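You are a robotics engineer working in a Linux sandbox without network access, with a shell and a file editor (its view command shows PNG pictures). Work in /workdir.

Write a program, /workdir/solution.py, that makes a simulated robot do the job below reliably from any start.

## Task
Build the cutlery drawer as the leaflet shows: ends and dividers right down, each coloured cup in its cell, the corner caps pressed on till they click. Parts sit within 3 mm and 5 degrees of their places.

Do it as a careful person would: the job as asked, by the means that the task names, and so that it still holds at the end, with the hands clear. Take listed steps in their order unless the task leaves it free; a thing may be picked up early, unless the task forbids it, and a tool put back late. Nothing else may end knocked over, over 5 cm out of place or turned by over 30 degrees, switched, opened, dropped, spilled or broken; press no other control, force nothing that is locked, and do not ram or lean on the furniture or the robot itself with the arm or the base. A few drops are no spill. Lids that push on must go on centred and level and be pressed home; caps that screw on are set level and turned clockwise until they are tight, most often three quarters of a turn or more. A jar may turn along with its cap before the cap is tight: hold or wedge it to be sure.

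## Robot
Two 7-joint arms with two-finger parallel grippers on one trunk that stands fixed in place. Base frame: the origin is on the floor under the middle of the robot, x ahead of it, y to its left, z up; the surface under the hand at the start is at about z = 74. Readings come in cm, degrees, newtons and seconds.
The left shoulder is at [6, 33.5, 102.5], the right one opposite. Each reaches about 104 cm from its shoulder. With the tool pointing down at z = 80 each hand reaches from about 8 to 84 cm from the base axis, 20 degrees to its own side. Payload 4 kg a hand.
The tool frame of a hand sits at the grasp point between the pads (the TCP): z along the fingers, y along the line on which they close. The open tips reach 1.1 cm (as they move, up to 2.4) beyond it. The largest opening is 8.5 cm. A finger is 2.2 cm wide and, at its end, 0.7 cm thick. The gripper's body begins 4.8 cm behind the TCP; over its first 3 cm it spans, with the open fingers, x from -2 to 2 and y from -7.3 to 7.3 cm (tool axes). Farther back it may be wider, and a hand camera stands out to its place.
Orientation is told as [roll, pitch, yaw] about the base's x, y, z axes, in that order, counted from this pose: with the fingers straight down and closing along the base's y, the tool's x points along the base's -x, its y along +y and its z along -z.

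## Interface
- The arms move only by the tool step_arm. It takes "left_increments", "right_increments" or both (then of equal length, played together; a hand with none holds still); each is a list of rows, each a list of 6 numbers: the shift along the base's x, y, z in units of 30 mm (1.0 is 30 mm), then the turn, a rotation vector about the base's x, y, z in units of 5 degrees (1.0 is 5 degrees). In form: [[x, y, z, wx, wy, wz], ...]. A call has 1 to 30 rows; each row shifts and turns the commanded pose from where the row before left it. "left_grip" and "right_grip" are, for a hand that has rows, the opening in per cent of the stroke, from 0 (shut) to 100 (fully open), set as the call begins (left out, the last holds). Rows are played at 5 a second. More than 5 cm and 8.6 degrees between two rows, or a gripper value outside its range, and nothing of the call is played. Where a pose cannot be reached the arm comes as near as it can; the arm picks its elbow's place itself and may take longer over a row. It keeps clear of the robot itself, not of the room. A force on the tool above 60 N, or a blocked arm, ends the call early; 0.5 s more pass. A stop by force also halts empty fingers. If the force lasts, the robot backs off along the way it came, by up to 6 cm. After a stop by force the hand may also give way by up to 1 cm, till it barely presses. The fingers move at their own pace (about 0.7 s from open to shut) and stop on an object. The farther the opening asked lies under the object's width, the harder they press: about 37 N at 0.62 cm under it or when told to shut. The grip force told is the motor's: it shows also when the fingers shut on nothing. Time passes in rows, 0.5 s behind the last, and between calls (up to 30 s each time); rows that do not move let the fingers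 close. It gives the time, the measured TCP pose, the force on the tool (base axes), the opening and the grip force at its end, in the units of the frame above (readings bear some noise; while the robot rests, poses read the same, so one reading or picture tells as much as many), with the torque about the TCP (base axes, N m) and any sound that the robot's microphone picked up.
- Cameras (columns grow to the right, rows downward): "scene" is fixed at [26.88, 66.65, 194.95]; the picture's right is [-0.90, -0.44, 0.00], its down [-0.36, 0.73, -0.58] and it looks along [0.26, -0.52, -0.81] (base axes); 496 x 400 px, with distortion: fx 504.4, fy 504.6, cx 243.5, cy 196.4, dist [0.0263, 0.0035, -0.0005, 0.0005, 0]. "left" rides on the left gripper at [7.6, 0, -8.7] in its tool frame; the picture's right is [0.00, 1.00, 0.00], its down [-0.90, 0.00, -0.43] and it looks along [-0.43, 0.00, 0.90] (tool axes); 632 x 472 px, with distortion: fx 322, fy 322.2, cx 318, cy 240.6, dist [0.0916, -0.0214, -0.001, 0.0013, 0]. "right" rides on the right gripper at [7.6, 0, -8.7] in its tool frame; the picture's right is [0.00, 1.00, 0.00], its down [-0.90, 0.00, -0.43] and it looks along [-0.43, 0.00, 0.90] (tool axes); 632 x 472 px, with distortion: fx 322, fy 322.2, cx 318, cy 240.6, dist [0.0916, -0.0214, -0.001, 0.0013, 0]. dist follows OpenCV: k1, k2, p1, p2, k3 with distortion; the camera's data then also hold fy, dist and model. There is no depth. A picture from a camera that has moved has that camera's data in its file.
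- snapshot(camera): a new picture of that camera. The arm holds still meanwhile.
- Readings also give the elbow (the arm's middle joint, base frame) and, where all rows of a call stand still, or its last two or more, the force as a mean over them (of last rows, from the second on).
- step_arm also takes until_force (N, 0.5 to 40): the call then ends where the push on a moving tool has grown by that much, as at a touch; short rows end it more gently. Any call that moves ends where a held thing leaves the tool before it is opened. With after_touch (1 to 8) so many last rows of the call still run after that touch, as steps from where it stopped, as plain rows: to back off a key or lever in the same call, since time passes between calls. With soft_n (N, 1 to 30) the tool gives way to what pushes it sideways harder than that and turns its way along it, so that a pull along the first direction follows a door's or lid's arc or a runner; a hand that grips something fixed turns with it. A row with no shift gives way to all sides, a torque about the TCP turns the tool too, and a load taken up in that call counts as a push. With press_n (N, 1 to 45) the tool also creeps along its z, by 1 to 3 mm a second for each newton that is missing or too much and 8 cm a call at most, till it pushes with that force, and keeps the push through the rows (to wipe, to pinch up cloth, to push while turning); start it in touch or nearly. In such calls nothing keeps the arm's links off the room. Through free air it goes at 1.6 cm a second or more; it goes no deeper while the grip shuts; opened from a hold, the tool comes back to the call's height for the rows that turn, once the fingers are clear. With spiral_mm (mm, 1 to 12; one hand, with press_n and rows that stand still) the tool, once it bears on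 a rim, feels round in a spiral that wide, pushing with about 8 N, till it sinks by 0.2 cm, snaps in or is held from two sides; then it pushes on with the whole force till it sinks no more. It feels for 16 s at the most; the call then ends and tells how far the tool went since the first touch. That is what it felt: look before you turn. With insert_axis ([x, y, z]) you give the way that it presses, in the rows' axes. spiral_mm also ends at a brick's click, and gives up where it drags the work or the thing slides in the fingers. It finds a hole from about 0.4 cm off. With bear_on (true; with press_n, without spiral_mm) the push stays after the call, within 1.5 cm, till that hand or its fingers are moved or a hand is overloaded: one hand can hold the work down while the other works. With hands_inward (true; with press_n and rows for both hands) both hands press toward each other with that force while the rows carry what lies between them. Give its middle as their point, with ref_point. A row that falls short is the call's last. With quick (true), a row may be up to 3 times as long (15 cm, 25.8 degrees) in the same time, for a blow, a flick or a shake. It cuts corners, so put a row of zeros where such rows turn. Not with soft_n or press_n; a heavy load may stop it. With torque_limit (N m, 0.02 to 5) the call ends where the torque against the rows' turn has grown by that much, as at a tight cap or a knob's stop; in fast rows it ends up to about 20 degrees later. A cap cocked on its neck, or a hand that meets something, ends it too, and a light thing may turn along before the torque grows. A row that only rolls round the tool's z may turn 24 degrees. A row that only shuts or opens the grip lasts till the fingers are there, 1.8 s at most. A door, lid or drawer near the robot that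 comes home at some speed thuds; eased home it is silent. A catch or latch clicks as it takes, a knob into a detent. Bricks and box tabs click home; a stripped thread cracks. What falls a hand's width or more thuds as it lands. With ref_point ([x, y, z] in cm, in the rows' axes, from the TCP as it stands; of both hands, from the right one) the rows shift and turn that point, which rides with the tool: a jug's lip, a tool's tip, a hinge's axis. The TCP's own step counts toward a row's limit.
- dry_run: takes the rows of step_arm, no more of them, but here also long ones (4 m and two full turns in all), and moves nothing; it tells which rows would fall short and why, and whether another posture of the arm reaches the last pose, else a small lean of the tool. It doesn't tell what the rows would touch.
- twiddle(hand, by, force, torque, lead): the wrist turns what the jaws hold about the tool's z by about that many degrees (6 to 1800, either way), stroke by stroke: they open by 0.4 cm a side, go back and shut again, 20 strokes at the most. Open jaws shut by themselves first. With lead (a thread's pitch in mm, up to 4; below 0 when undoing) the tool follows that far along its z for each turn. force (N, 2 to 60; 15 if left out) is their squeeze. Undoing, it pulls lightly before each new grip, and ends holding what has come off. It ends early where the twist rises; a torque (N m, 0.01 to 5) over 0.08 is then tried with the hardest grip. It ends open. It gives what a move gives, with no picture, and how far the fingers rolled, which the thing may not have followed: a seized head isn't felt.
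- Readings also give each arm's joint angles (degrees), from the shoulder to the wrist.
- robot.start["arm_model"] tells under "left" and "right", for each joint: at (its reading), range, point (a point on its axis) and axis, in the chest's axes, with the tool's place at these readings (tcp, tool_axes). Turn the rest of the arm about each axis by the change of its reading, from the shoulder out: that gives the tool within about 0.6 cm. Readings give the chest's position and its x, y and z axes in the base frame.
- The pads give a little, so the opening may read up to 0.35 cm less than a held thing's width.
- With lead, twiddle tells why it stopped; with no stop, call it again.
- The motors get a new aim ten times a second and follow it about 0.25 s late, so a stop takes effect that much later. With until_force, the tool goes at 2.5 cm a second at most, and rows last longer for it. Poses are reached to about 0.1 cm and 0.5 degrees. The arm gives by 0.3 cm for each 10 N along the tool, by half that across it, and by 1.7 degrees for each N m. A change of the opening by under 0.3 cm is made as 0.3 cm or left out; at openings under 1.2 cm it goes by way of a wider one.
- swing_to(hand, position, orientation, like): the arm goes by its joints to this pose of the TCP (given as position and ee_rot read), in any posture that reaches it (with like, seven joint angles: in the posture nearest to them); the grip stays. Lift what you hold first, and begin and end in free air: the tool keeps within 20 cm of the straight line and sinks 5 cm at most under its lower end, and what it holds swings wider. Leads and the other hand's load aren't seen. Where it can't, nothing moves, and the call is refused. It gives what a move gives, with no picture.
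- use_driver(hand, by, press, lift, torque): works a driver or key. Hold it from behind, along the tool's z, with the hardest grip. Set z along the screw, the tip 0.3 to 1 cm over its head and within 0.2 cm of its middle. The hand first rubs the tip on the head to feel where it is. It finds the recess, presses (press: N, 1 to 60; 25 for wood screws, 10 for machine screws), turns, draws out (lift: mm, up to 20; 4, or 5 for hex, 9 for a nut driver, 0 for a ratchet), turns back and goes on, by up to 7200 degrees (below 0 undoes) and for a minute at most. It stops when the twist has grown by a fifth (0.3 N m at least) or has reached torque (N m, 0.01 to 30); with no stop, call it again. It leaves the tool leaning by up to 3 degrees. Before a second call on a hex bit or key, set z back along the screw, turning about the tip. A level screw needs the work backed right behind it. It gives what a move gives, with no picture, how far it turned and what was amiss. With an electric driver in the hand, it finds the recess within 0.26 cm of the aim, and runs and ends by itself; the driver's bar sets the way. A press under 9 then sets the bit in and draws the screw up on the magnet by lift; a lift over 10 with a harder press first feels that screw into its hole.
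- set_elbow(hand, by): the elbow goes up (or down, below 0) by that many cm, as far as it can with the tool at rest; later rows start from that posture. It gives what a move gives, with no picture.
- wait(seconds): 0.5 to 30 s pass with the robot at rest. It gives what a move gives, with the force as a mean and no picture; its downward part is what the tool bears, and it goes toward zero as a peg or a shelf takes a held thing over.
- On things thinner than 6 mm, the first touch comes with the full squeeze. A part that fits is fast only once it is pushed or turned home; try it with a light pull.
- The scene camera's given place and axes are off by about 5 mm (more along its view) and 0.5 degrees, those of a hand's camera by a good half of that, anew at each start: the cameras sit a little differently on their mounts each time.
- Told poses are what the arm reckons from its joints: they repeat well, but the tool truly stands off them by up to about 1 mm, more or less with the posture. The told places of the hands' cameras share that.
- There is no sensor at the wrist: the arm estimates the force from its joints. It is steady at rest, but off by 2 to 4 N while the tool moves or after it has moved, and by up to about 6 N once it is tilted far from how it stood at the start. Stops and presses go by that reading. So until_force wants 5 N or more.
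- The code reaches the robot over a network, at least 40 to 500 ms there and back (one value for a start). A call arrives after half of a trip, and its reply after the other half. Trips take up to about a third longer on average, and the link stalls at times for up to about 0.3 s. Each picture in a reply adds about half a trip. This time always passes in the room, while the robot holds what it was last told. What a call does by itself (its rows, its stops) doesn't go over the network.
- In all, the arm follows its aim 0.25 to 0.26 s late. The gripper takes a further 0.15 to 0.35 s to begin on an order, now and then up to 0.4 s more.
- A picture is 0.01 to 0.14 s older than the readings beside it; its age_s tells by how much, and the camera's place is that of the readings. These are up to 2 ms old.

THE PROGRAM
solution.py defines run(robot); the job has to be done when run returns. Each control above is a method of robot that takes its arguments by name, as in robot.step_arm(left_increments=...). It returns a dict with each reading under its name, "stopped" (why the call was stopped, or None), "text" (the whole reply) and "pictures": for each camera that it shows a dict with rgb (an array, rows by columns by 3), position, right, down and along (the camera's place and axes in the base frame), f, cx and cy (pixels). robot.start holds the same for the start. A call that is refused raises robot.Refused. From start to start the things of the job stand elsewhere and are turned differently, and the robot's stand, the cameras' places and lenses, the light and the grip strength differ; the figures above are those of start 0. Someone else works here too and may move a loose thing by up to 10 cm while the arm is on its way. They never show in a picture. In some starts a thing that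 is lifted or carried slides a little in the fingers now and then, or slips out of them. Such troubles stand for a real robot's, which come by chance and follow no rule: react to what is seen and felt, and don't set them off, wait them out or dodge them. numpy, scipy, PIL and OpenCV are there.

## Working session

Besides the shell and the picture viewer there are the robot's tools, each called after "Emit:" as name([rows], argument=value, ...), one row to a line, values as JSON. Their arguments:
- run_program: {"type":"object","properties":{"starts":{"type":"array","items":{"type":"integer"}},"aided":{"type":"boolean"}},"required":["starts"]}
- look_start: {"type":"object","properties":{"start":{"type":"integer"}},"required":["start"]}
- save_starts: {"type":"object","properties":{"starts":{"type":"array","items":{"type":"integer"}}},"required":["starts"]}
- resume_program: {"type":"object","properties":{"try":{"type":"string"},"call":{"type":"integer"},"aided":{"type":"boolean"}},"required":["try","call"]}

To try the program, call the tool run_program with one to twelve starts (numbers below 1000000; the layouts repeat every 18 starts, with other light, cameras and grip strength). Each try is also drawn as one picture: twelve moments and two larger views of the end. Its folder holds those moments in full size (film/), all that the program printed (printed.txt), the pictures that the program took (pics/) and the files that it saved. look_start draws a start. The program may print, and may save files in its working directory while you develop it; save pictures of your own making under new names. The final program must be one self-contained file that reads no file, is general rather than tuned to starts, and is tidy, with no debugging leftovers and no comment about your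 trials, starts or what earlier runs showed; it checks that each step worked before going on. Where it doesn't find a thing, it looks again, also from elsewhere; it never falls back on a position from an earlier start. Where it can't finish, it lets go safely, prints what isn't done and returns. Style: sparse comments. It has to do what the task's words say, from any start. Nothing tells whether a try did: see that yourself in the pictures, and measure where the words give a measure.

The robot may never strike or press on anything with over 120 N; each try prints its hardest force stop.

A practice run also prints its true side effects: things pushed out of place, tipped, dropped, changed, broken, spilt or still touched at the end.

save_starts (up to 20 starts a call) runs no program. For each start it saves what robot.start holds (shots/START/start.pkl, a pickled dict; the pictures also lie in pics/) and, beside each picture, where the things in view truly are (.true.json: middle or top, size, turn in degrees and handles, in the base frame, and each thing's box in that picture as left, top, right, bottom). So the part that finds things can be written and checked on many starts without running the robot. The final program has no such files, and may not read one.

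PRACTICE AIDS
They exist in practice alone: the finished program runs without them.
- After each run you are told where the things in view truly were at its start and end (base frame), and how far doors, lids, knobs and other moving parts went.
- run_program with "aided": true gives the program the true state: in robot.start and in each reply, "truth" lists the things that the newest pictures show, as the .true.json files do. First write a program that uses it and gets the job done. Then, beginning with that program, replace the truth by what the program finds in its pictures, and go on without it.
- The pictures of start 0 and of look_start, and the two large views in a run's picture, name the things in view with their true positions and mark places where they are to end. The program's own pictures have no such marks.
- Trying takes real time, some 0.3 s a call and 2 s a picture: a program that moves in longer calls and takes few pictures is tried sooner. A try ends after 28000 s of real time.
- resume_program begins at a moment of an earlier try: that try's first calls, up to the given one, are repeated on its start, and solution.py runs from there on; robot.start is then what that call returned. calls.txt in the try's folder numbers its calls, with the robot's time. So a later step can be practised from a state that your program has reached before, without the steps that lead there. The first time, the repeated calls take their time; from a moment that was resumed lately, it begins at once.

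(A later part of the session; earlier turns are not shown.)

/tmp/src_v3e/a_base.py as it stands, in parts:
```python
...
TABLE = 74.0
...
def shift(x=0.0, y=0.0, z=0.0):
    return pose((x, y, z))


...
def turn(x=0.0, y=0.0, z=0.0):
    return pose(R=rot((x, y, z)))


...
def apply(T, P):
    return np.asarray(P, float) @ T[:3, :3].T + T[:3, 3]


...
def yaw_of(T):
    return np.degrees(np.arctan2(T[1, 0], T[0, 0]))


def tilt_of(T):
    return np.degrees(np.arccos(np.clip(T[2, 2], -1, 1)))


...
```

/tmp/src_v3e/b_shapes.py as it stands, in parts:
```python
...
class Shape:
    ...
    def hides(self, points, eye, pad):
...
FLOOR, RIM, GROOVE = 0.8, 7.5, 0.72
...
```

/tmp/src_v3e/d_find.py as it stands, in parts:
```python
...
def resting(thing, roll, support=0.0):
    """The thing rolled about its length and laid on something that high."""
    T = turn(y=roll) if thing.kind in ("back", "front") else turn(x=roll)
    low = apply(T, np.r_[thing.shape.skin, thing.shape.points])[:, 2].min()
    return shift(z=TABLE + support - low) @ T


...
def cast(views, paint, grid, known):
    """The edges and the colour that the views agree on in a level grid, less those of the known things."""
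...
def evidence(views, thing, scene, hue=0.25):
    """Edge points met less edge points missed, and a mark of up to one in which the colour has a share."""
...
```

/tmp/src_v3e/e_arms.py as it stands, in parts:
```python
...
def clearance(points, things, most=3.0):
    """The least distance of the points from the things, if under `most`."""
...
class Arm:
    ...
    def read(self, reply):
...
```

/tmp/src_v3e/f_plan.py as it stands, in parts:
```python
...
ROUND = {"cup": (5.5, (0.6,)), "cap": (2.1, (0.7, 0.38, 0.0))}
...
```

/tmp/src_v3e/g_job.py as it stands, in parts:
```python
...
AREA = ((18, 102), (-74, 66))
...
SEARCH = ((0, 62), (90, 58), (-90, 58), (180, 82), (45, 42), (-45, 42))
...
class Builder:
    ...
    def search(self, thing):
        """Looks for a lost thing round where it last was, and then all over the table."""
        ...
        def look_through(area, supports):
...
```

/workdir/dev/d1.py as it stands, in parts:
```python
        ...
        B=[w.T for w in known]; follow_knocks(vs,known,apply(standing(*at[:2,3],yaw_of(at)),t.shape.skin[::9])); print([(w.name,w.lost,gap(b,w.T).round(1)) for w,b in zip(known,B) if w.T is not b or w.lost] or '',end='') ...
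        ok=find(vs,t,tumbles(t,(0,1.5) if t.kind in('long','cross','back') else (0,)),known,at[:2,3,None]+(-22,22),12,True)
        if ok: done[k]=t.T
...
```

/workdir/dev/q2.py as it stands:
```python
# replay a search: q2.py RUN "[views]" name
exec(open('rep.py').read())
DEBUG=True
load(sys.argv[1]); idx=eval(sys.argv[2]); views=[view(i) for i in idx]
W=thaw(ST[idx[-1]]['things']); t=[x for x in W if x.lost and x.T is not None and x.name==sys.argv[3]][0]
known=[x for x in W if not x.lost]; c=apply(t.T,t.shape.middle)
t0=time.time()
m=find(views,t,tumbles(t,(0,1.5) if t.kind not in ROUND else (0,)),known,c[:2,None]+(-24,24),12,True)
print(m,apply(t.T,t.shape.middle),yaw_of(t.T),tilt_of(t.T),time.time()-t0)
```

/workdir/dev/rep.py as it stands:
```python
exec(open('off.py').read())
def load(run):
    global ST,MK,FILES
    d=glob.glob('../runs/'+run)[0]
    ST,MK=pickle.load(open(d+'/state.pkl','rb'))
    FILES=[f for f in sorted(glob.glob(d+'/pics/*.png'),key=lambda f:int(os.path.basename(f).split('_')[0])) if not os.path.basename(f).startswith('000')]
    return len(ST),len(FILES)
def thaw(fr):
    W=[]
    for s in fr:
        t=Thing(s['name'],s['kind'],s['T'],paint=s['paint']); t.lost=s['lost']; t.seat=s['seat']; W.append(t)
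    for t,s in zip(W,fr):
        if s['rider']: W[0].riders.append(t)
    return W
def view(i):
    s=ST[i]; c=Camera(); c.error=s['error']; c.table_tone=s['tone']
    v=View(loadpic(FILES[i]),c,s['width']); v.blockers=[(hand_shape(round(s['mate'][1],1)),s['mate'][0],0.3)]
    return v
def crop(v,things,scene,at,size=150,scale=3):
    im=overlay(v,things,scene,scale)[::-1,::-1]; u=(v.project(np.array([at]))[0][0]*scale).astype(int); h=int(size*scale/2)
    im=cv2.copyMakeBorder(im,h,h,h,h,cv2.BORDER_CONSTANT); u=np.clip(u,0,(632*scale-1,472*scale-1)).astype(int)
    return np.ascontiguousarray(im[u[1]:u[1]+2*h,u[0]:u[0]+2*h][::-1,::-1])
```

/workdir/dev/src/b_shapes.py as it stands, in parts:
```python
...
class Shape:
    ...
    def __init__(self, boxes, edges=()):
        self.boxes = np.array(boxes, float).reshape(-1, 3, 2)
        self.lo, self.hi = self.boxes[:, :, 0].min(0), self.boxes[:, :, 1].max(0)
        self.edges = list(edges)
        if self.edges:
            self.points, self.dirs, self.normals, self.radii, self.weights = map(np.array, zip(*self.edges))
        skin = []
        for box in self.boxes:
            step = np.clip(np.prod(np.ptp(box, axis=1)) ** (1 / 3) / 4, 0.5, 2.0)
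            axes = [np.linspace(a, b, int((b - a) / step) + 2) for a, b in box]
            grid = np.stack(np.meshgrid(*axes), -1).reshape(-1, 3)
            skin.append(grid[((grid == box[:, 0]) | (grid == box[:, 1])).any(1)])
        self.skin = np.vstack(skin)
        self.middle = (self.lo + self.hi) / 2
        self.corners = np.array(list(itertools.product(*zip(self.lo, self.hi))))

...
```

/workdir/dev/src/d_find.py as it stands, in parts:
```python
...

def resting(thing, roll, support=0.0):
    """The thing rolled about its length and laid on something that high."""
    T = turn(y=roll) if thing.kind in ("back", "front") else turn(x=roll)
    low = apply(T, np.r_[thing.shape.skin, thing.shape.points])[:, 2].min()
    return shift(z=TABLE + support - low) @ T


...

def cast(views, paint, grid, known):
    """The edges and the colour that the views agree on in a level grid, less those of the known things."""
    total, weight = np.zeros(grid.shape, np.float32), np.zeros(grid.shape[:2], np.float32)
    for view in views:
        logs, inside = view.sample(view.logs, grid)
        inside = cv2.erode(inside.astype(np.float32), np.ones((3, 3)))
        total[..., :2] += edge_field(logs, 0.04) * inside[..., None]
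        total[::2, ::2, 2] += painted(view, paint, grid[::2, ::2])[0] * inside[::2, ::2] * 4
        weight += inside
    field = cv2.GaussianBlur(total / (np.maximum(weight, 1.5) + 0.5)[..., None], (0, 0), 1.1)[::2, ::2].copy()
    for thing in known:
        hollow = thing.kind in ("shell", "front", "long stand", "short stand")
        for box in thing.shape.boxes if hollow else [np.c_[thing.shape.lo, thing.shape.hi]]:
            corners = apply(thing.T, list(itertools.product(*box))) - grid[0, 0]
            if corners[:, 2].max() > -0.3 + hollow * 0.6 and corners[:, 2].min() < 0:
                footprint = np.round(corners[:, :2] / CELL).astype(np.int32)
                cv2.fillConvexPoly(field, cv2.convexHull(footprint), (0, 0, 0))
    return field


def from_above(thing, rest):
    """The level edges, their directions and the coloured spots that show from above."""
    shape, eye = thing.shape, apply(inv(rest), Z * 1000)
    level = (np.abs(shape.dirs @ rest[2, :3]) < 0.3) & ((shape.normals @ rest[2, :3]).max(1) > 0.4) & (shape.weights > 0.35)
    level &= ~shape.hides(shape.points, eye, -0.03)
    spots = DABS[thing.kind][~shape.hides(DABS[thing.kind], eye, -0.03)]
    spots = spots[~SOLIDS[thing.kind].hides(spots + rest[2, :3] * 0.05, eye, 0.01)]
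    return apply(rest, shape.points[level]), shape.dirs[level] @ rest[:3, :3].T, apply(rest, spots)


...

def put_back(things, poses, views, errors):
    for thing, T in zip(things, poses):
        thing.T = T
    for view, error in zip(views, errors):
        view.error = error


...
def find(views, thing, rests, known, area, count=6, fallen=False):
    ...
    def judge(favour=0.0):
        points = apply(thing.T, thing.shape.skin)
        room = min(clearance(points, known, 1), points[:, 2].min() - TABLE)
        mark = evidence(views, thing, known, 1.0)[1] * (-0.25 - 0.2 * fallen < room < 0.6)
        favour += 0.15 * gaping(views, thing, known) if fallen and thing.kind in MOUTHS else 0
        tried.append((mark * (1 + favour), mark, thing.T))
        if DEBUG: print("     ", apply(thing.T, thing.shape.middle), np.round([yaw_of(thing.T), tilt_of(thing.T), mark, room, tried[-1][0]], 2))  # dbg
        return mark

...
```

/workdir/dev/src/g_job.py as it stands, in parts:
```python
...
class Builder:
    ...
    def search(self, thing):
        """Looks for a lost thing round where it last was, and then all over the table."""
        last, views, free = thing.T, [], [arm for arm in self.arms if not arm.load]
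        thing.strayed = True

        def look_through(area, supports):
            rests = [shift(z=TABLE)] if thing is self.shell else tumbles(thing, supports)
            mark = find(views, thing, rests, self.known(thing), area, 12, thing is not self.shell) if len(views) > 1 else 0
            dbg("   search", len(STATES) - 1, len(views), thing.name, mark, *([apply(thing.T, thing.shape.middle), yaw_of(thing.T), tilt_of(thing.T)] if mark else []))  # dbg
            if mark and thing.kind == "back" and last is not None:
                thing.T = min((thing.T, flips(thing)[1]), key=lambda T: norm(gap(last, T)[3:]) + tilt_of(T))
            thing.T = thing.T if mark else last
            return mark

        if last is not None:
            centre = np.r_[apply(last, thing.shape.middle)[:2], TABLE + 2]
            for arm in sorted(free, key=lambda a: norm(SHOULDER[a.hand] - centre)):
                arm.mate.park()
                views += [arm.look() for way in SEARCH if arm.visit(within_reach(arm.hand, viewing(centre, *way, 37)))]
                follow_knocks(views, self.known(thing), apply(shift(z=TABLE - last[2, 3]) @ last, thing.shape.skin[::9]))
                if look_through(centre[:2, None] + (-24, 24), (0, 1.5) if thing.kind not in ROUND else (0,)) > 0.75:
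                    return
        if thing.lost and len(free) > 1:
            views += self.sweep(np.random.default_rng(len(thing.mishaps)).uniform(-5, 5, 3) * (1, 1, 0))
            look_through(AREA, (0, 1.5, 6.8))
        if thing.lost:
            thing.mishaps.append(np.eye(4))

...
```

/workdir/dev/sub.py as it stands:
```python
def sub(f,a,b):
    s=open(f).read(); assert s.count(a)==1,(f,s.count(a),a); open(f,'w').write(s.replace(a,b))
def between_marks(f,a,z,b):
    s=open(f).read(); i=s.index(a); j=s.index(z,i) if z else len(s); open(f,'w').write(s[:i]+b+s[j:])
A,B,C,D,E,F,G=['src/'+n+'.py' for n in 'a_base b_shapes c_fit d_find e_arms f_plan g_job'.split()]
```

```bash
cd /workdir/dev; cat > ed5.py <<'EOF'
exec(open('sub.py').read())
between_marks(D,'def resting(','def cast(','''def resting(thing, roll, support=0.0, rise=0.0):
    """The thing rolled about its length and laid on something that high, one end higher by `rise`."""
    pitch = np.degrees(np.arcsin(rise / (thing.shape.hi - thing.shape.lo).max()))
    T = turn(x=pitch) @ turn(y=roll) if thing.kind in ("back", "front") else turn(y=pitch) @ turn(x=roll)
    low = apply(T, np.r_[thing.shape.skin, thing.shape.points])[:, 2].min()
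    return shift(z=TABLE + support - low) @ T


def tumbles(thing, high):
    """The ways in which a thing may lie after a fall; if `high`, also on top of the shell."""
    rolls = {"front": (0, 90, -58, -127, 20, -20, 55, -90, 180), "cup": (0, 90, 180), "cap": (0, 90, 180)}
    supports = [0] + [1.5] * (high or thing.kind not in ROUND) + [RIM - 0.7] * high
    rests = [resting(thing, roll, support) for roll in rolls.get(thing.kind, range(0, 180, 30)) for support in supports]
    if thing.kind not in ROUND:
        rests += [resting(thing, roll, 0.4, rise) for roll in (0, 90) for rise in (7, -7, 12, -12)]
    return rests


''')
sub(D,'(np.abs(shape.dirs @ rest[2, :3]) < 0.3)','(np.abs(shape.dirs @ rest[2, :3]) < 0.7)')
sub(D,'"""The level edges, their directions','"""The edges, their directions')
sub(D,'''    level = (np.abs(shape.dirs @ rest[2, :3]) < 0.7) & ((shape.normals @ rest[2, :3]).max(1) > 0.4) & (shape.weights > 0.35)
    level &= ~shape.hides(shape.points, eye, -0.03)
''','''    seen = (np.abs(shape.dirs @ rest[2, :3]) < 0.7) & ((shape.normals @ rest[2, :3]).max(1) > 0.4) & (shape.weights > 0.35)
    seen &= ~shape.hides(shape.points, eye, -0.03)
''')
sub(D,'apply(rest, shape.points[level]), shape.dirs[level] @','apply(rest, shape.points[seen]), shape.dirs[seen] @')
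sub(D,'''        points = apply(thing.T, thing.shape.skin)
        room = min(clearance(points, known, 1), points[:, 2].min() - TABLE)
        mark = evidence(views, thing, known, 1.0)[1] * (-0.25 - 0.2 * fallen < room < 0.6)
''','''        points = apply(thing.T, thing.shape.skin)
        room = min(clearance(points, known, 1), points[:, 2].min() - TABLE)
        fits = -0.25 - 0.2 * fallen < room < 0.6 and clearance(apply(thing.T, thing.shape.core), known, 1) > -0.1
        mark = evidence(views, thing, known, 1.0)[1] * fits
''')
sub(B,'''        self.corners = np.array(list''','''        self.core = self.middle + (self.skin - self.middle) * (1 - 0.6 / np.maximum(self.hi - self.lo, 0.6))
        self.corners = np.array(list''')
sub(G,'def look_through(area, supports):','def look_through(area, high):')
sub(G,'tumbles(thing, supports)','tumbles(thing, high)')
sub(G,'''look_through(centre[:2, None] + (-24, 24), (0, 1.5) if thing.kind not in ROUND else (0,)) > 0.75''','''look_through(centre[:2, None] + (-24, 24), len(views) > len(SEARCH)) > 0.75''')
sub(G,'look_through(AREA, (0, 1.5, 6.8))','look_through(AREA, True)')
sub('q2.py',"tumbles(t,(0,1.5) if t.kind not in ROUND else (0,))","tumbles(t,len(views)>6)")
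sub('d1.py',"tumbles(t,(0,1.5) if t.kind in('long','cross','back') else (0,))","tumbles(t,False)")
EOF
python3 ed5.py; python3 q2.py 038_start2 "range(71,77)" "cross divider" | cut -c1-150 & python3 q2.py 038_start2 "range(71,82)" "cross divider" | tail -12| cut -c1-150 > /tmp/o; wait; cat /tmp/o; grep -n "search\|!!" ../runs/038_start0/log.txt | cut -c1-150 | head -40
```

```text
   peaks cross divider [0.705 0.697 0.664 0.659 0.651 0.627 0.579 0.573 0.564 0.56  0.55  0.542]
      [ 40.162 -16.289  76.615] [88.62 13.99  0.   -0.25  0.  ]
      [ 40.447 -18.393  78.522] [88.68  9.46  0.58 -0.09  0.58]
      [ 39.155 -17.749  76.595] [86.87  5.27  0.   -1.03  0.  ]
      [ 39.899 -17.868  76.432] [88.7  18.66  0.   -0.32  0.  ]
      [ 34.195 -15.904  76.897] [88.42 10.88  0.   -0.3   0.  ]
      [ 58.364 -20.335  78.621] [165.98  90.69   0.86  -0.09   0.86]
      [ 58.364 -20.335  78.621] [165.98  90.7    0.86  -0.08   0.86]
      [ 58.364 -20.336  78.621] [-14.02  90.67   0.86  -0.08   0.86]
      [ 58.364 -20.335  78.62 ] [165.98  89.28   0.7   -0.09   0.7 ]
      [ 58.363 -20.334  78.617] [-14.02  89.24   0.7   -0.09   0.7 ]
0.8580648402836599 [ 58.364 -20.335  78.621] 165.97840508292748 90.70369216789196 24.963347911834717
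27:!! the back slipped out
29:   search 16 5 back 0.92 [ 76.53 -41.29  74.59] 8.59 90.0
75:!! the left hand has no free way
118:!! the left hand has no free way
161:!! the left hand has no free way
204:!! the left hand has no free way
247:!! the left hand has no free way
290:!! the left hand has no free way
333:!! the left hand has no free way
376:!! the left hand has no free way
407:!! the cross divider slipped out
409:   search 39 5 cross divider 0.78 [ 68.63 -35.51  74.3 ] -9.22 89.99
437:!! the cross divider slipped out
439:   search 61 6 cross divider 0.0
440:   search 66 11 cross divider 0.0
441:   search 76 21 cross divider 0.82 [ 65.06 -21.62  81.45] -14.72 90.36
478:!! the long divider slipped out
480:   search 102 6 long divider 0.85 [ 56.65 -13.45  76.75] -98.56 0.01
510:!! the long divider slipped out
512:   search 126 6 long divider 0.66 [ 74.8  -10.8   77.57] 89.81 165.84
513:   search 131 11 long divider 0.9 [ 58.01 -12.71  77.05] -90.56 51.54
515:!! there is no way to bring the long divider to its place
517:   search 137 6 long divider 0.88 [ 57.97 -12.7   77.01] -90.5 49.77
519:!! there is no way to bring the long divider to its place
521:   search 143 6 long divider 0.85 [ 74.18 -10.7   77.62] -91.02 179.49
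523:!! there is no way to bring the long divider to its place
525:   search 149 6 long divider 0.8 [ 58.11 -12.73  77.14] -90.61 51.57
527:!! there is no way to bring the long divider to its place
529:   search 155 6 long divider 0.88 [ 57.98 -12.7   77.02] -90.51 50.32
531:!! there is no way to bring the long divider to its place
533:   search 161 6 long divider 0.88 [ 57.98 -12.71  77.03] -90.47 49.7
535:!! there is no way to bring the long divider to its place
537:   search 167 6 long divider 0.88 [ 57.98 -12.69  77.02] -90.5 49.68
539:!! there is no way to bring the long divider to its place
541:   search 173 6 long divider 0.87 [ 57.99 -12.7   77.04] -90.48 49.97
543:!! there is no way to bring the long divider to its placeTraceback (most recent call last):
  File "/workdir/dev/q2.py", line 5, in <module>
    W=thaw(ST[idx[-1]]['things']); t=[x for x in W if x.lost and x.T is not None and x.name==sys.argv[3]][0]
                                     ~~~~~~~~~~~~~~~~~~~~~~~~~~~~~~~~~~~~~~~~~~~~~~~~~~~~~~~~~~~~~~~~~~~~^^^
IndexError: list index out of range
```

```bash
cd /workdir/dev; cat q5.py; python3 q5.py "[('038_start2',71),('038_start2',73)]"; python3 - <<'EOF'
exec(open('rep.py').read())
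load('038_start2')
for f in ST[76]['things']:
    if f['T'] is not None: print(f['name'],f['lost'],f['T'][:3,3],round(yaw_of(f['T'])),round(tilt_of(f['T'])))
EOF
```

```text
# whole pictures: q5.py "[(run,i),...]"
exec(open('rep.py').read())
ims=[]
for run,i in eval(sys.argv[1]):
    load(run); im=np.ascontiguousarray(view(i).picture['rgb'].astype(np.uint8)[::-1,::-1]); cv2.putText(im,f'{run} {i}',(5,20),0,0.7,(255,0,0),2); ims.append(im)
while len(ims)%3: ims.append(ims[0]*0)
cv2.imwrite('../pics/z.png',np.vstack([np.hstack(ims[i:i+3]) for i in range(0,len(ims),3)])[...,::-1])
shell False [60.127 -8.204 73.993] -105 0
leaflet False [ 80.256 -11.505  74.716] -88 30
front False [65.037  9.738 74.773] -105 0
teal cup False [39.28  36.787 74.002] 0 0
yellow cup False [80.657 21.38  74.036] 152 0
red cup False [54.805 37.697 73.953] 117 0
long divider False [ 39.473 -12.037  74.482] -91 0
long divider False [ 34.967 -11.934  74.468] -91 0
cross divider False [ 62.271 -44.996  74.497] 8 0
cross divider True [ 56.993 -19.652  83.716] 165 0
back False [ 55.218 -26.143  74.813] 75 0
corner cap False [ 50.242 -40.101  73.993] 0 0
corner cap False [35.576 12.28  74.006] 76 0
corner cap False [37.338 20.929 74.015] 0 0
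corner cap False [ 38.845 -51.289  73.996] 0 0
long stand False [ 37.251 -11.965  74.   ] -91 0
short stand False [ 62.595 -47.212  74.   ] 8 0
```

View /workdir/pics/z.png

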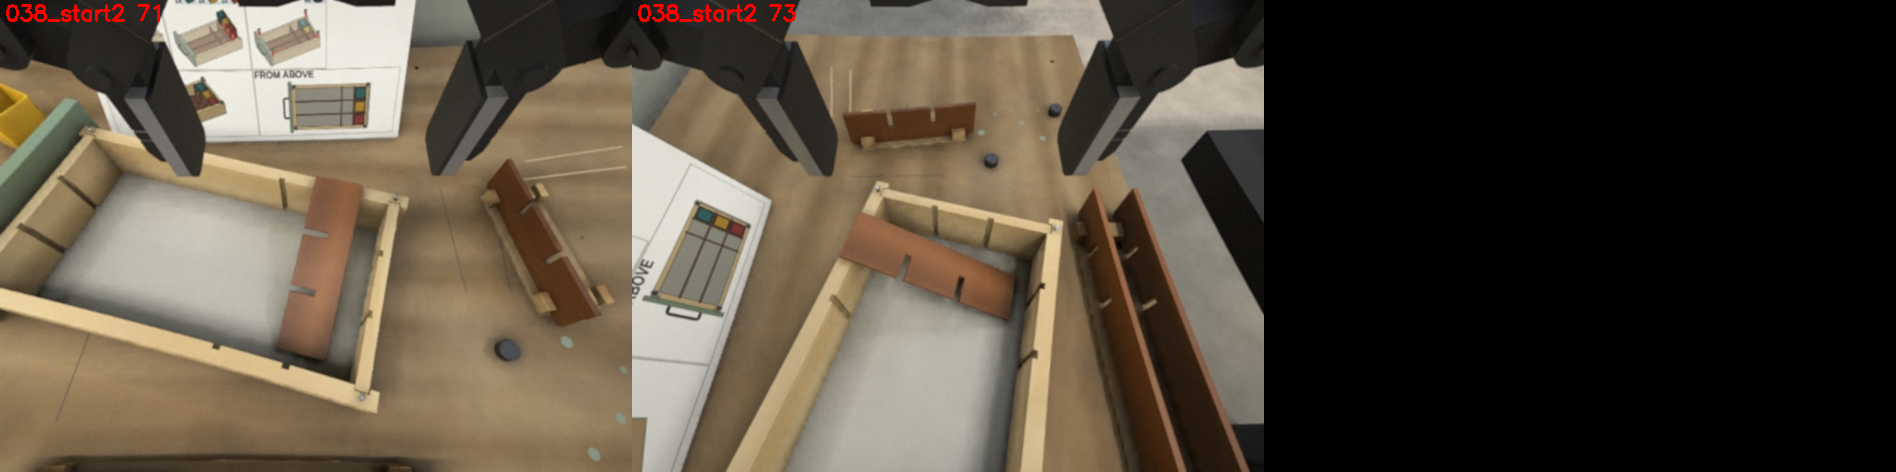

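```bash
cd /workdir/dev; (for a in "range(121,127)" "range(138,144)"; do python3 q2.py 038_start0 "$a" "long divider" | cut -c1-110; done > /tmp/o1 2>&1 &) ; for a in "range(56,62)" "range(56,67)"; do python3 q2.py 038_start0 "$a" "cross divider" | cut -c1-110; done; sleep 20; cat /tmp/o1
```

```text
   peaks cross divider [0.582 0.579 0.575 0.571 0.566 0.556 0.546 0.532 0.531 0.53  0.529 0.522]
      [ 53.882 -13.963  75.002] [80.13  6.73  0.   -1.97  0.  ]
      [ 54.079 -15.652  76.052] [79.4  12.31  0.   -1.76  0.  ]
      [ 53.748 -14.929  76.07 ] [79.97  7.95  0.   -1.87  0.  ]
      [ 54.872 -10.431  75.626] [80.21 11.77  0.   -1.74  0.  ]
      [55.994 -7.525 76.611] [80.33 17.5   0.   -0.67  0.  ]
      [ 53.291 -19.529  76.699] [79.64  1.11  0.   -0.3   0.  ]
      [ 49.646 -13.655  77.388] [80.24  1.08  0.   -0.21  0.  ]
      [50.308 -8.226 76.773] [78.71  3.86  0.   -0.58  0.  ]
      [50.279 -9.057 77.397] [80.3   1.71  0.   -0.3   0.  ]
      [ 53.691 -15.994  75.811] [ 81.33 172.12   0.    -1.89   0.  ]
      [ 54.199 -13.886  76.29 ] [ 79.95 172.83   0.    -1.64   0.  ]
      [ 53.977 -14.893  74.999] [78.88 11.03  0.   -3.54  0.  ]
0.0 [ 62.842 -14.691  86.617] 164.4 71.21469972915716 26.124446153640747
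   peaks cross divider [0.664 0.596 0.594 0.594 0.588 0.582 0.578 0.565 0.541 0.536 0.531 0.53 ]
      [ 65.149 -21.642  81.466] [165.56  90.67   0.85  -0.01   0.85]
      [ 65.149 -21.642  81.465] [165.56  90.67   0.85  -0.01   0.85]
      [ 65.148 -21.642  81.465] [-14.44  90.68   0.85  -0.01   0.85]
      [ 65.134 -21.634  81.452] [165.56  89.3    0.71  -0.02   0.71]
      [ 65.134 -21.634  81.452] [-14.44  89.3    0.72  -0.02   0.72]
0.8533575717797209 [ 65.148 -21.642  81.465] -14.44117399299464 90.67724268316343 27.74996018409729
   peaks long divider [0.619 0.603 0.571 0.568 0.554 0.519 0.516 0.512 0.508 0.506 0.463 0.459]
      [ 75.07  -10.639  77.483] [89.04 18.77  0.74 -0.39  0.74]
      [ 61.145 -12.253  76.148] [90.09 16.55  0.   -2.03  0.  ]
      [ 58.009 -12.66   77.05 ] [89.51 50.43  0.72 -0.15  0.72]
      [ 58.011 -12.659  77.052] [89.51 50.51  0.72 -0.16  0.72]
      [ 58.027 -12.659  77.055] [89.52 51.01  0.73 -0.19  0.73]
      [ 58.026 -12.647  77.025] [89.48 51.37  0.73 -0.18  0.73]
      [ 58.022 -12.652  77.057] [89.54 50.82  0.74 -0.18  0.74]
      [ 58.044 -12.539  76.999] [89.52 51.96  0.7  -0.23  0.7 ]
      [ 61.039 -12.642  75.857] [88.68 11.64  0.   -1.48  0.  ]
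      [ 58.82  -11.676  82.072] [ 87.5  149.86   0.    -0.54   0.  ]
      [ 58.022 -12.772  77.077] [89.57 51.77  0.73 -0.22  0.73]
      [ 58.029 -12.653  77.056] [89.52 51.11  0.73 -0.19  0.73]
      [ 75.342 -10.248  77.234] [90.18 16.4   0.   -0.4   0.  ]
      [ 75.277 -10.766  76.87 ] [-91.12  18.81   0.    -0.39   0.  ]
      [ 74.796 -10.799  77.568] [ 89.81 165.84   0.    -0.35   0.  ]
      [ 74.601 -11.009  76.335] [-91.6  178.28   0.    -0.85   0.  ]
0.0 [ 63.789 -11.741  86.361] -93.59999999999998 0.1414213203376504 48.08794188499451
```

```bash
cd /workdir/dev; cat /tmp/o1 | tail -22; python3 q5.py "[('038_start0',121),('038_start0',123),('038_start0',139)]"; python3 - <<'EOF'
exec(open('rep.py').read())
load('038_start0')
for f in ST[126]['things']:
    if f['T'] is not None: print(f['name'],f['lost'],f['T'][:3,3],round(yaw_of(f['T'])),round(tilt_of(f['T'])))
EOF
```

```text
   peaks long divider [0.619 0.603 0.571 0.568 0.554 0.519 0.516 0.512 0.508 0.506 0.463 0.459]
      [ 75.07  -10.639  77.483] [89.04 18.77  0.74 -0.39  0.74]
      [ 61.145 -12.253  76.148] [90.09 16.55  0.   -2.03  0.  ]
      [ 58.009 -12.66   77.05 ] [89.51 50.43  0.72 -0.15  0.72]
      [ 58.011 -12.659  77.052] [89.51 50.51  0.72 -0.16  0.72]
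      [ 58.027 -12.659  77.055] [89.52 51.01  0.73 -0.19  0.73]
      [ 58.026 -12.647  77.025] [89.48 51.37  0.73 -0.18  0.73]
      [ 58.022 -12.652  77.057] [89.54 50.82  0.74 -0.18  0.74]
      [ 58.044 -12.539  76.999] [89.52 51.96  0.7  -0.23  0.7 ]
      [ 61.039 -12.642  75.857] [88.68 11.64  0.   -1.48  0.  ]
      [ 58.82  -11.676  82.072] [ 87.5  149.86   0.    -0.54   0.  ]
      [ 58.022 -12.772  77.077] [89.57 51.77  0.73 -0.22  0.73]
      [ 58.029 -12.653  77.056] [89.52 51.11  0.73 -0.19  0.73]
      [ 75.342 -10.248  77.234] [90.18 16.4   0.   -0.4   0.  ]
      [ 75.277 -10.766  76.87 ] [-91.12  18.81   0.    -0.39   0.  ]
      [ 74.796 -10.799  77.568] [ 89.81 165.84   0.    -0.35   0.  ]
      [ 74.601 -11.009  76.335] [-91.6  178.28   0.    -0.85   0.  ]
0.0 [ 63.789 -11.741  86.361] -93.59999999999998 0.1414213203376504 48.08794188499451
shell False [ 71.02  -10.837  74.033] -91 0
leaflet False [86.808 -5.755 74.66 ] -89 29
front False [66.531 15.967 73.968] -112 0
teal cup False [54.374 32.488 73.99 ] 69 0
yellow cup False [81.978 32.363 74.026] 82 0
red cup False [64.622 35.491 74.003] 0 0
long divider True [ 63.794 -11.746  83.611] -94 0
long divider False [ 74.219 -10.87   74.839] -91 0
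cross divider False [ 70.963 -16.338  74.823] 179 0
cross divider False [ 70.899 -22.737  74.811] 179 0
back False [71.207  7.761 74.866] -91 0
corner cap False [50.043 10.368 74.009] 0 0
corner cap False [47.74  15.594 74.008] -1 0
corner cap False [ 57.224 -35.866  73.999] 0 0
corner cap False [ 45.065 -41.728  74.   ] 0 0
long stand False [ 51.832 -13.359  74.   ] -100 0
short stand False [ 65.424 -48.308  74.   ] 155 0
```

View /workdir/pics/z.png

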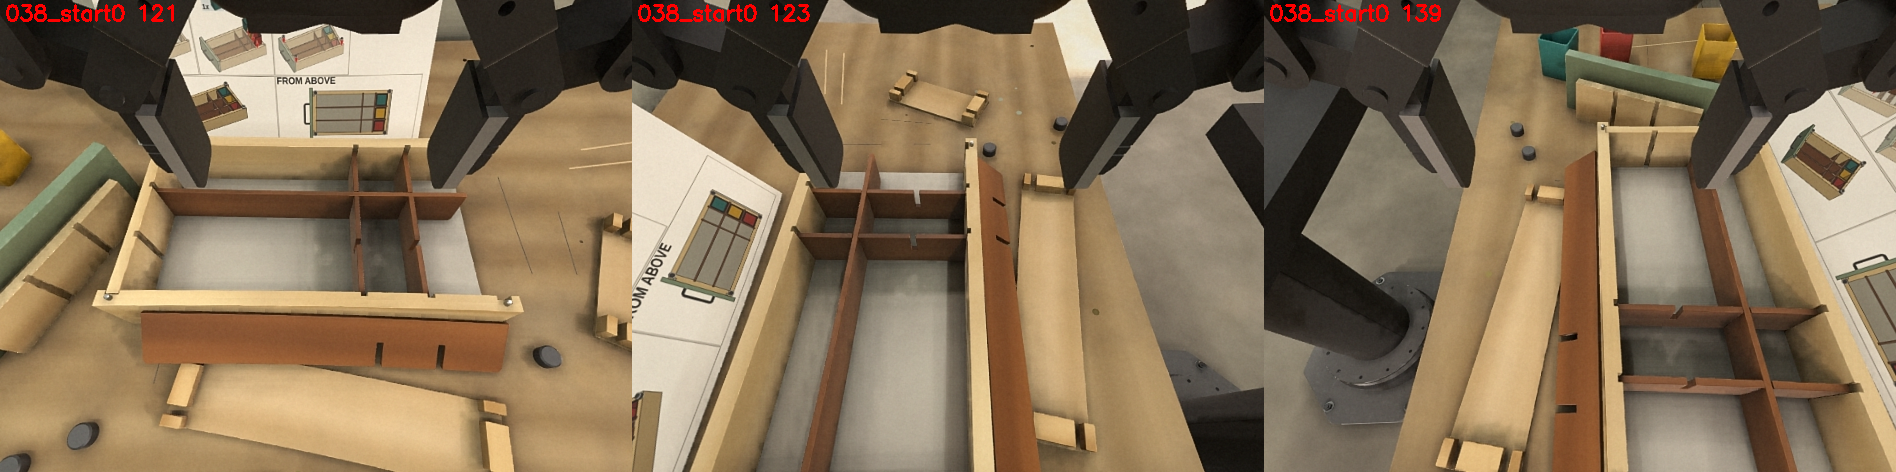

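```bash
cd /workdir/dev; cat > ed5.py <<'EOF'
exec(open('sub.py').read())
sub(B,'''        self.core = self.middle + (self.skin - self.middle) * (1 - 0.6 / np.maximum(self.hi - self.lo, 0.6))
''','')
sub(D,'''        fits = -0.25 - 0.2 * fallen < room < 0.6 and clearance(apply(thing.T, thing.shape.core), known, 1) > -0.1
        mark = evidence(views, thing, known, 1.0)[1] * fits
''','''        votes, mark = evidence(views, thing, known, 1.0)
        mark *= -0.25 - 0.2 * fallen < room < 0.6
        if fallen and mark > 0.4:
            mark *= np.clip(1.1 - 0.6 * borrowed(views, thing, known) / max(votes, 20), 0, 1)
            if DEBUG: print("        borrowed", round(borrowed(views, thing, known)), round(votes))  # dbg
''')
sub(D,'''def put_back(''','''def borrowed(views, thing, known):
    """The votes that known things nearby would lose by being hidden behind the thing."""
    near = [t for t in known if t.seat is None and clearance(apply(thing.T, thing.shape.skin), [t], 10) < 10]
    return sum(evidence(views, t, known)[0] - evidence(views, t, known + [thing])[0] for t in near)


def put_back(''')
EOF
python3 ed5.py; (for a in "range(121,127)" "range(138,144)"; do python3 q2.py 038_start0 "$a" "long divider" | cut -c1-110; done > /tmp/o1 2>&1 &) ; python3 q2.py 038_start2 "range(71,77)" "cross divider" | cut -c1-110; python3 q2.py 038_start0 "range(56,67)" "cross divider" | cut -c1-110; sleep 45; cat /tmp/o1
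```

```text
   peaks cross divider [0.705 0.697 0.664 0.659 0.651 0.627 0.579 0.573 0.564 0.56  0.55  0.542]
        borrowed 87 -62
      [ 40.162 -16.289  76.615] [88.62 13.99  0.   -0.25  0.  ]
        borrowed 416 153
      [ 40.447 -18.393  78.522] [88.68  9.46  0.   -0.09  0.  ]
      [ 39.155 -17.749  76.595] [86.87  5.27  0.   -1.03  0.  ]
        borrowed 81 125
      [ 39.899 -17.868  76.432] [88.7  18.66  0.46 -0.32  0.46]
      [ 34.195 -15.904  76.897] [88.42 10.88  0.   -0.3   0.  ]
        borrowed -244 652
      [ 58.364 -20.335  78.621] [165.98  90.69   0.86  -0.09   0.86]
        borrowed -245 654
      [ 58.364 -20.335  78.621] [165.98  90.7    0.86  -0.08   0.86]
        borrowed -245 651
      [ 58.364 -20.336  78.621] [-14.02  90.67   0.86  -0.08   0.86]
        borrowed -242 367
      [ 58.364 -20.335  78.62 ] [165.98  89.28   0.7   -0.09   0.7 ]
        borrowed -242 366
      [ 58.363 -20.334  78.617] [-14.02  89.24   0.7   -0.09   0.7 ]
0.8580648402836599 [ 58.364 -20.335  78.621] 165.97840508292748 90.70369216789196 36.89265298843384
   peaks cross divider [0.664 0.596 0.594 0.594 0.588 0.582 0.578 0.565 0.541 0.536 0.531 0.53 ]
        borrowed -1080 1231
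      [ 65.149 -21.642  81.466] [165.56  90.67   0.85  -0.01   0.85]
        borrowed -1080 1225
      [ 65.149 -21.642  81.465] [165.56  90.67   0.85  -0.01   0.85]
        borrowed -1079 1227
      [ 65.148 -21.642  81.465] [-14.44  90.68   0.85  -0.01   0.85]
        borrowed -1062 738
      [ 65.134 -21.634  81.452] [165.56  89.3    0.71  -0.02   0.71]
        borrowed -1062 740
      [ 65.134 -21.634  81.452] [-14.44  89.3    0.72  -0.02   0.72]
0.8533575717797209 [ 65.148 -21.642  81.465] -14.44117399299464 90.67724268316343 40.75072765350342
   peaks long divider [0.619 0.603 0.571 0.568 0.554 0.519 0.516 0.512 0.508 0.506 0.463 0.459]
        borrowed 155 56
      [ 75.07  -10.639  77.483] [89.04 18.77  0.   -0.39  0.  ]
      [ 61.145 -12.253  76.148] [90.09 16.55  0.   -2.03  0.  ]
        borrowed -618 464
      [ 58.009 -12.66   77.05 ] [89.51 50.43  0.72 -0.15  0.72]
        borrowed -619 473
      [ 58.011 -12.659  77.052] [89.51 50.51  0.72 -0.16  0.72]
        borrowed -619 481
      [ 58.027 -12.659  77.055] [89.52 51.01  0.73 -0.19  0.73]
        borrowed -619 476
      [ 58.026 -12.647  77.025] [89.48 51.37  0.73 -0.18  0.73]
        borrowed -619 499
      [ 58.022 -12.652  77.057] [89.54 50.82  0.74 -0.18  0.74]
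        borrowed -619 408
      [ 58.044 -12.539  76.999] [89.52 51.96  0.7  -0.23  0.7 ]
      [ 61.039 -12.642  75.857] [88.68 11.64  0.   -1.48  0.  ]
      [ 58.82  -11.676  82.072] [ 87.5  149.86   0.    -0.54   0.  ]
        borrowed -620 470
      [ 58.022 -12.772  77.077] [89.57 51.77  0.73 -0.22  0.73]
        borrowed -620 474
      [ 58.029 -12.653  77.056] [89.52 51.11  0.73 -0.19  0.73]
        borrowed -620 471
      [ 58.033 -12.661  77.06 ] [89.51 51.25  0.73 -0.19  0.73]
        borrowed -625 839
      [ 58.01  -12.704  77.071] [-90.53  50.49   0.9   -0.14   0.9 ]
        borrowed -620 525
      [ 58.017 -12.664  77.057] [ 89.49 129.28   0.75  -0.16   0.75]
        borrowed -622 542
      [ 58.027 -12.663  77.059] [-90.49 128.95   0.76  -0.18   0.76]
0.8957915781056128 [ 58.01  -12.704  77.071] -90.53138236939904 50.49292643690841 74.22843742370605
```

```bash
cd /workdir/dev; (Z=a timeout 900 python3 d1.py "[2,3,4]" all > /tmp/d1a.txt 2>&1 &) ; Z=b timeout 570 python3 d1.py "[5,7,8]" all > /tmp/d1b.txt 2>&1; sleep 5; cat > /tmp/cmp.py <<'EOF'
import re
def rd(f):
    o={}
    for l in open(f):
        m=re.search(r'(\d) (\d+) ([a-z ]+) ([\d.]+) ([\d.]+) \[(.*?)\] (-?\d+) (\d+) t ([\d.]+)',l)
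        if m: o[m.group(1),m.group(2)]=(m.group(3),float(m.group(4)),[float(x) for x in m.group(6).split()],int(m.group(7)),int(m.group(8)),float(m.group(9)))
    return o
for k in 'ab':
    A,B=rd(f'/tmp/d1{k}_base.txt'),rd(f'/tmp/d1{k}.txt'); print(len(A),len(B),sum(a[5] for a in A.values()),sum(b[5] for b in B.values()))
    for key in B:
        a,b=A[key],B[key]
        if abs(a[1]-b[1])>0.03 or max(abs(x-y) for x,y in zip(a[2],b[2]))>0.25 or abs(a[4]-b[4])>5: print(key,a,b)
EOF
python3 /tmp/cmp.py
```

```text
21 21 241.5 482.1
24 21 290.2 519.9
```

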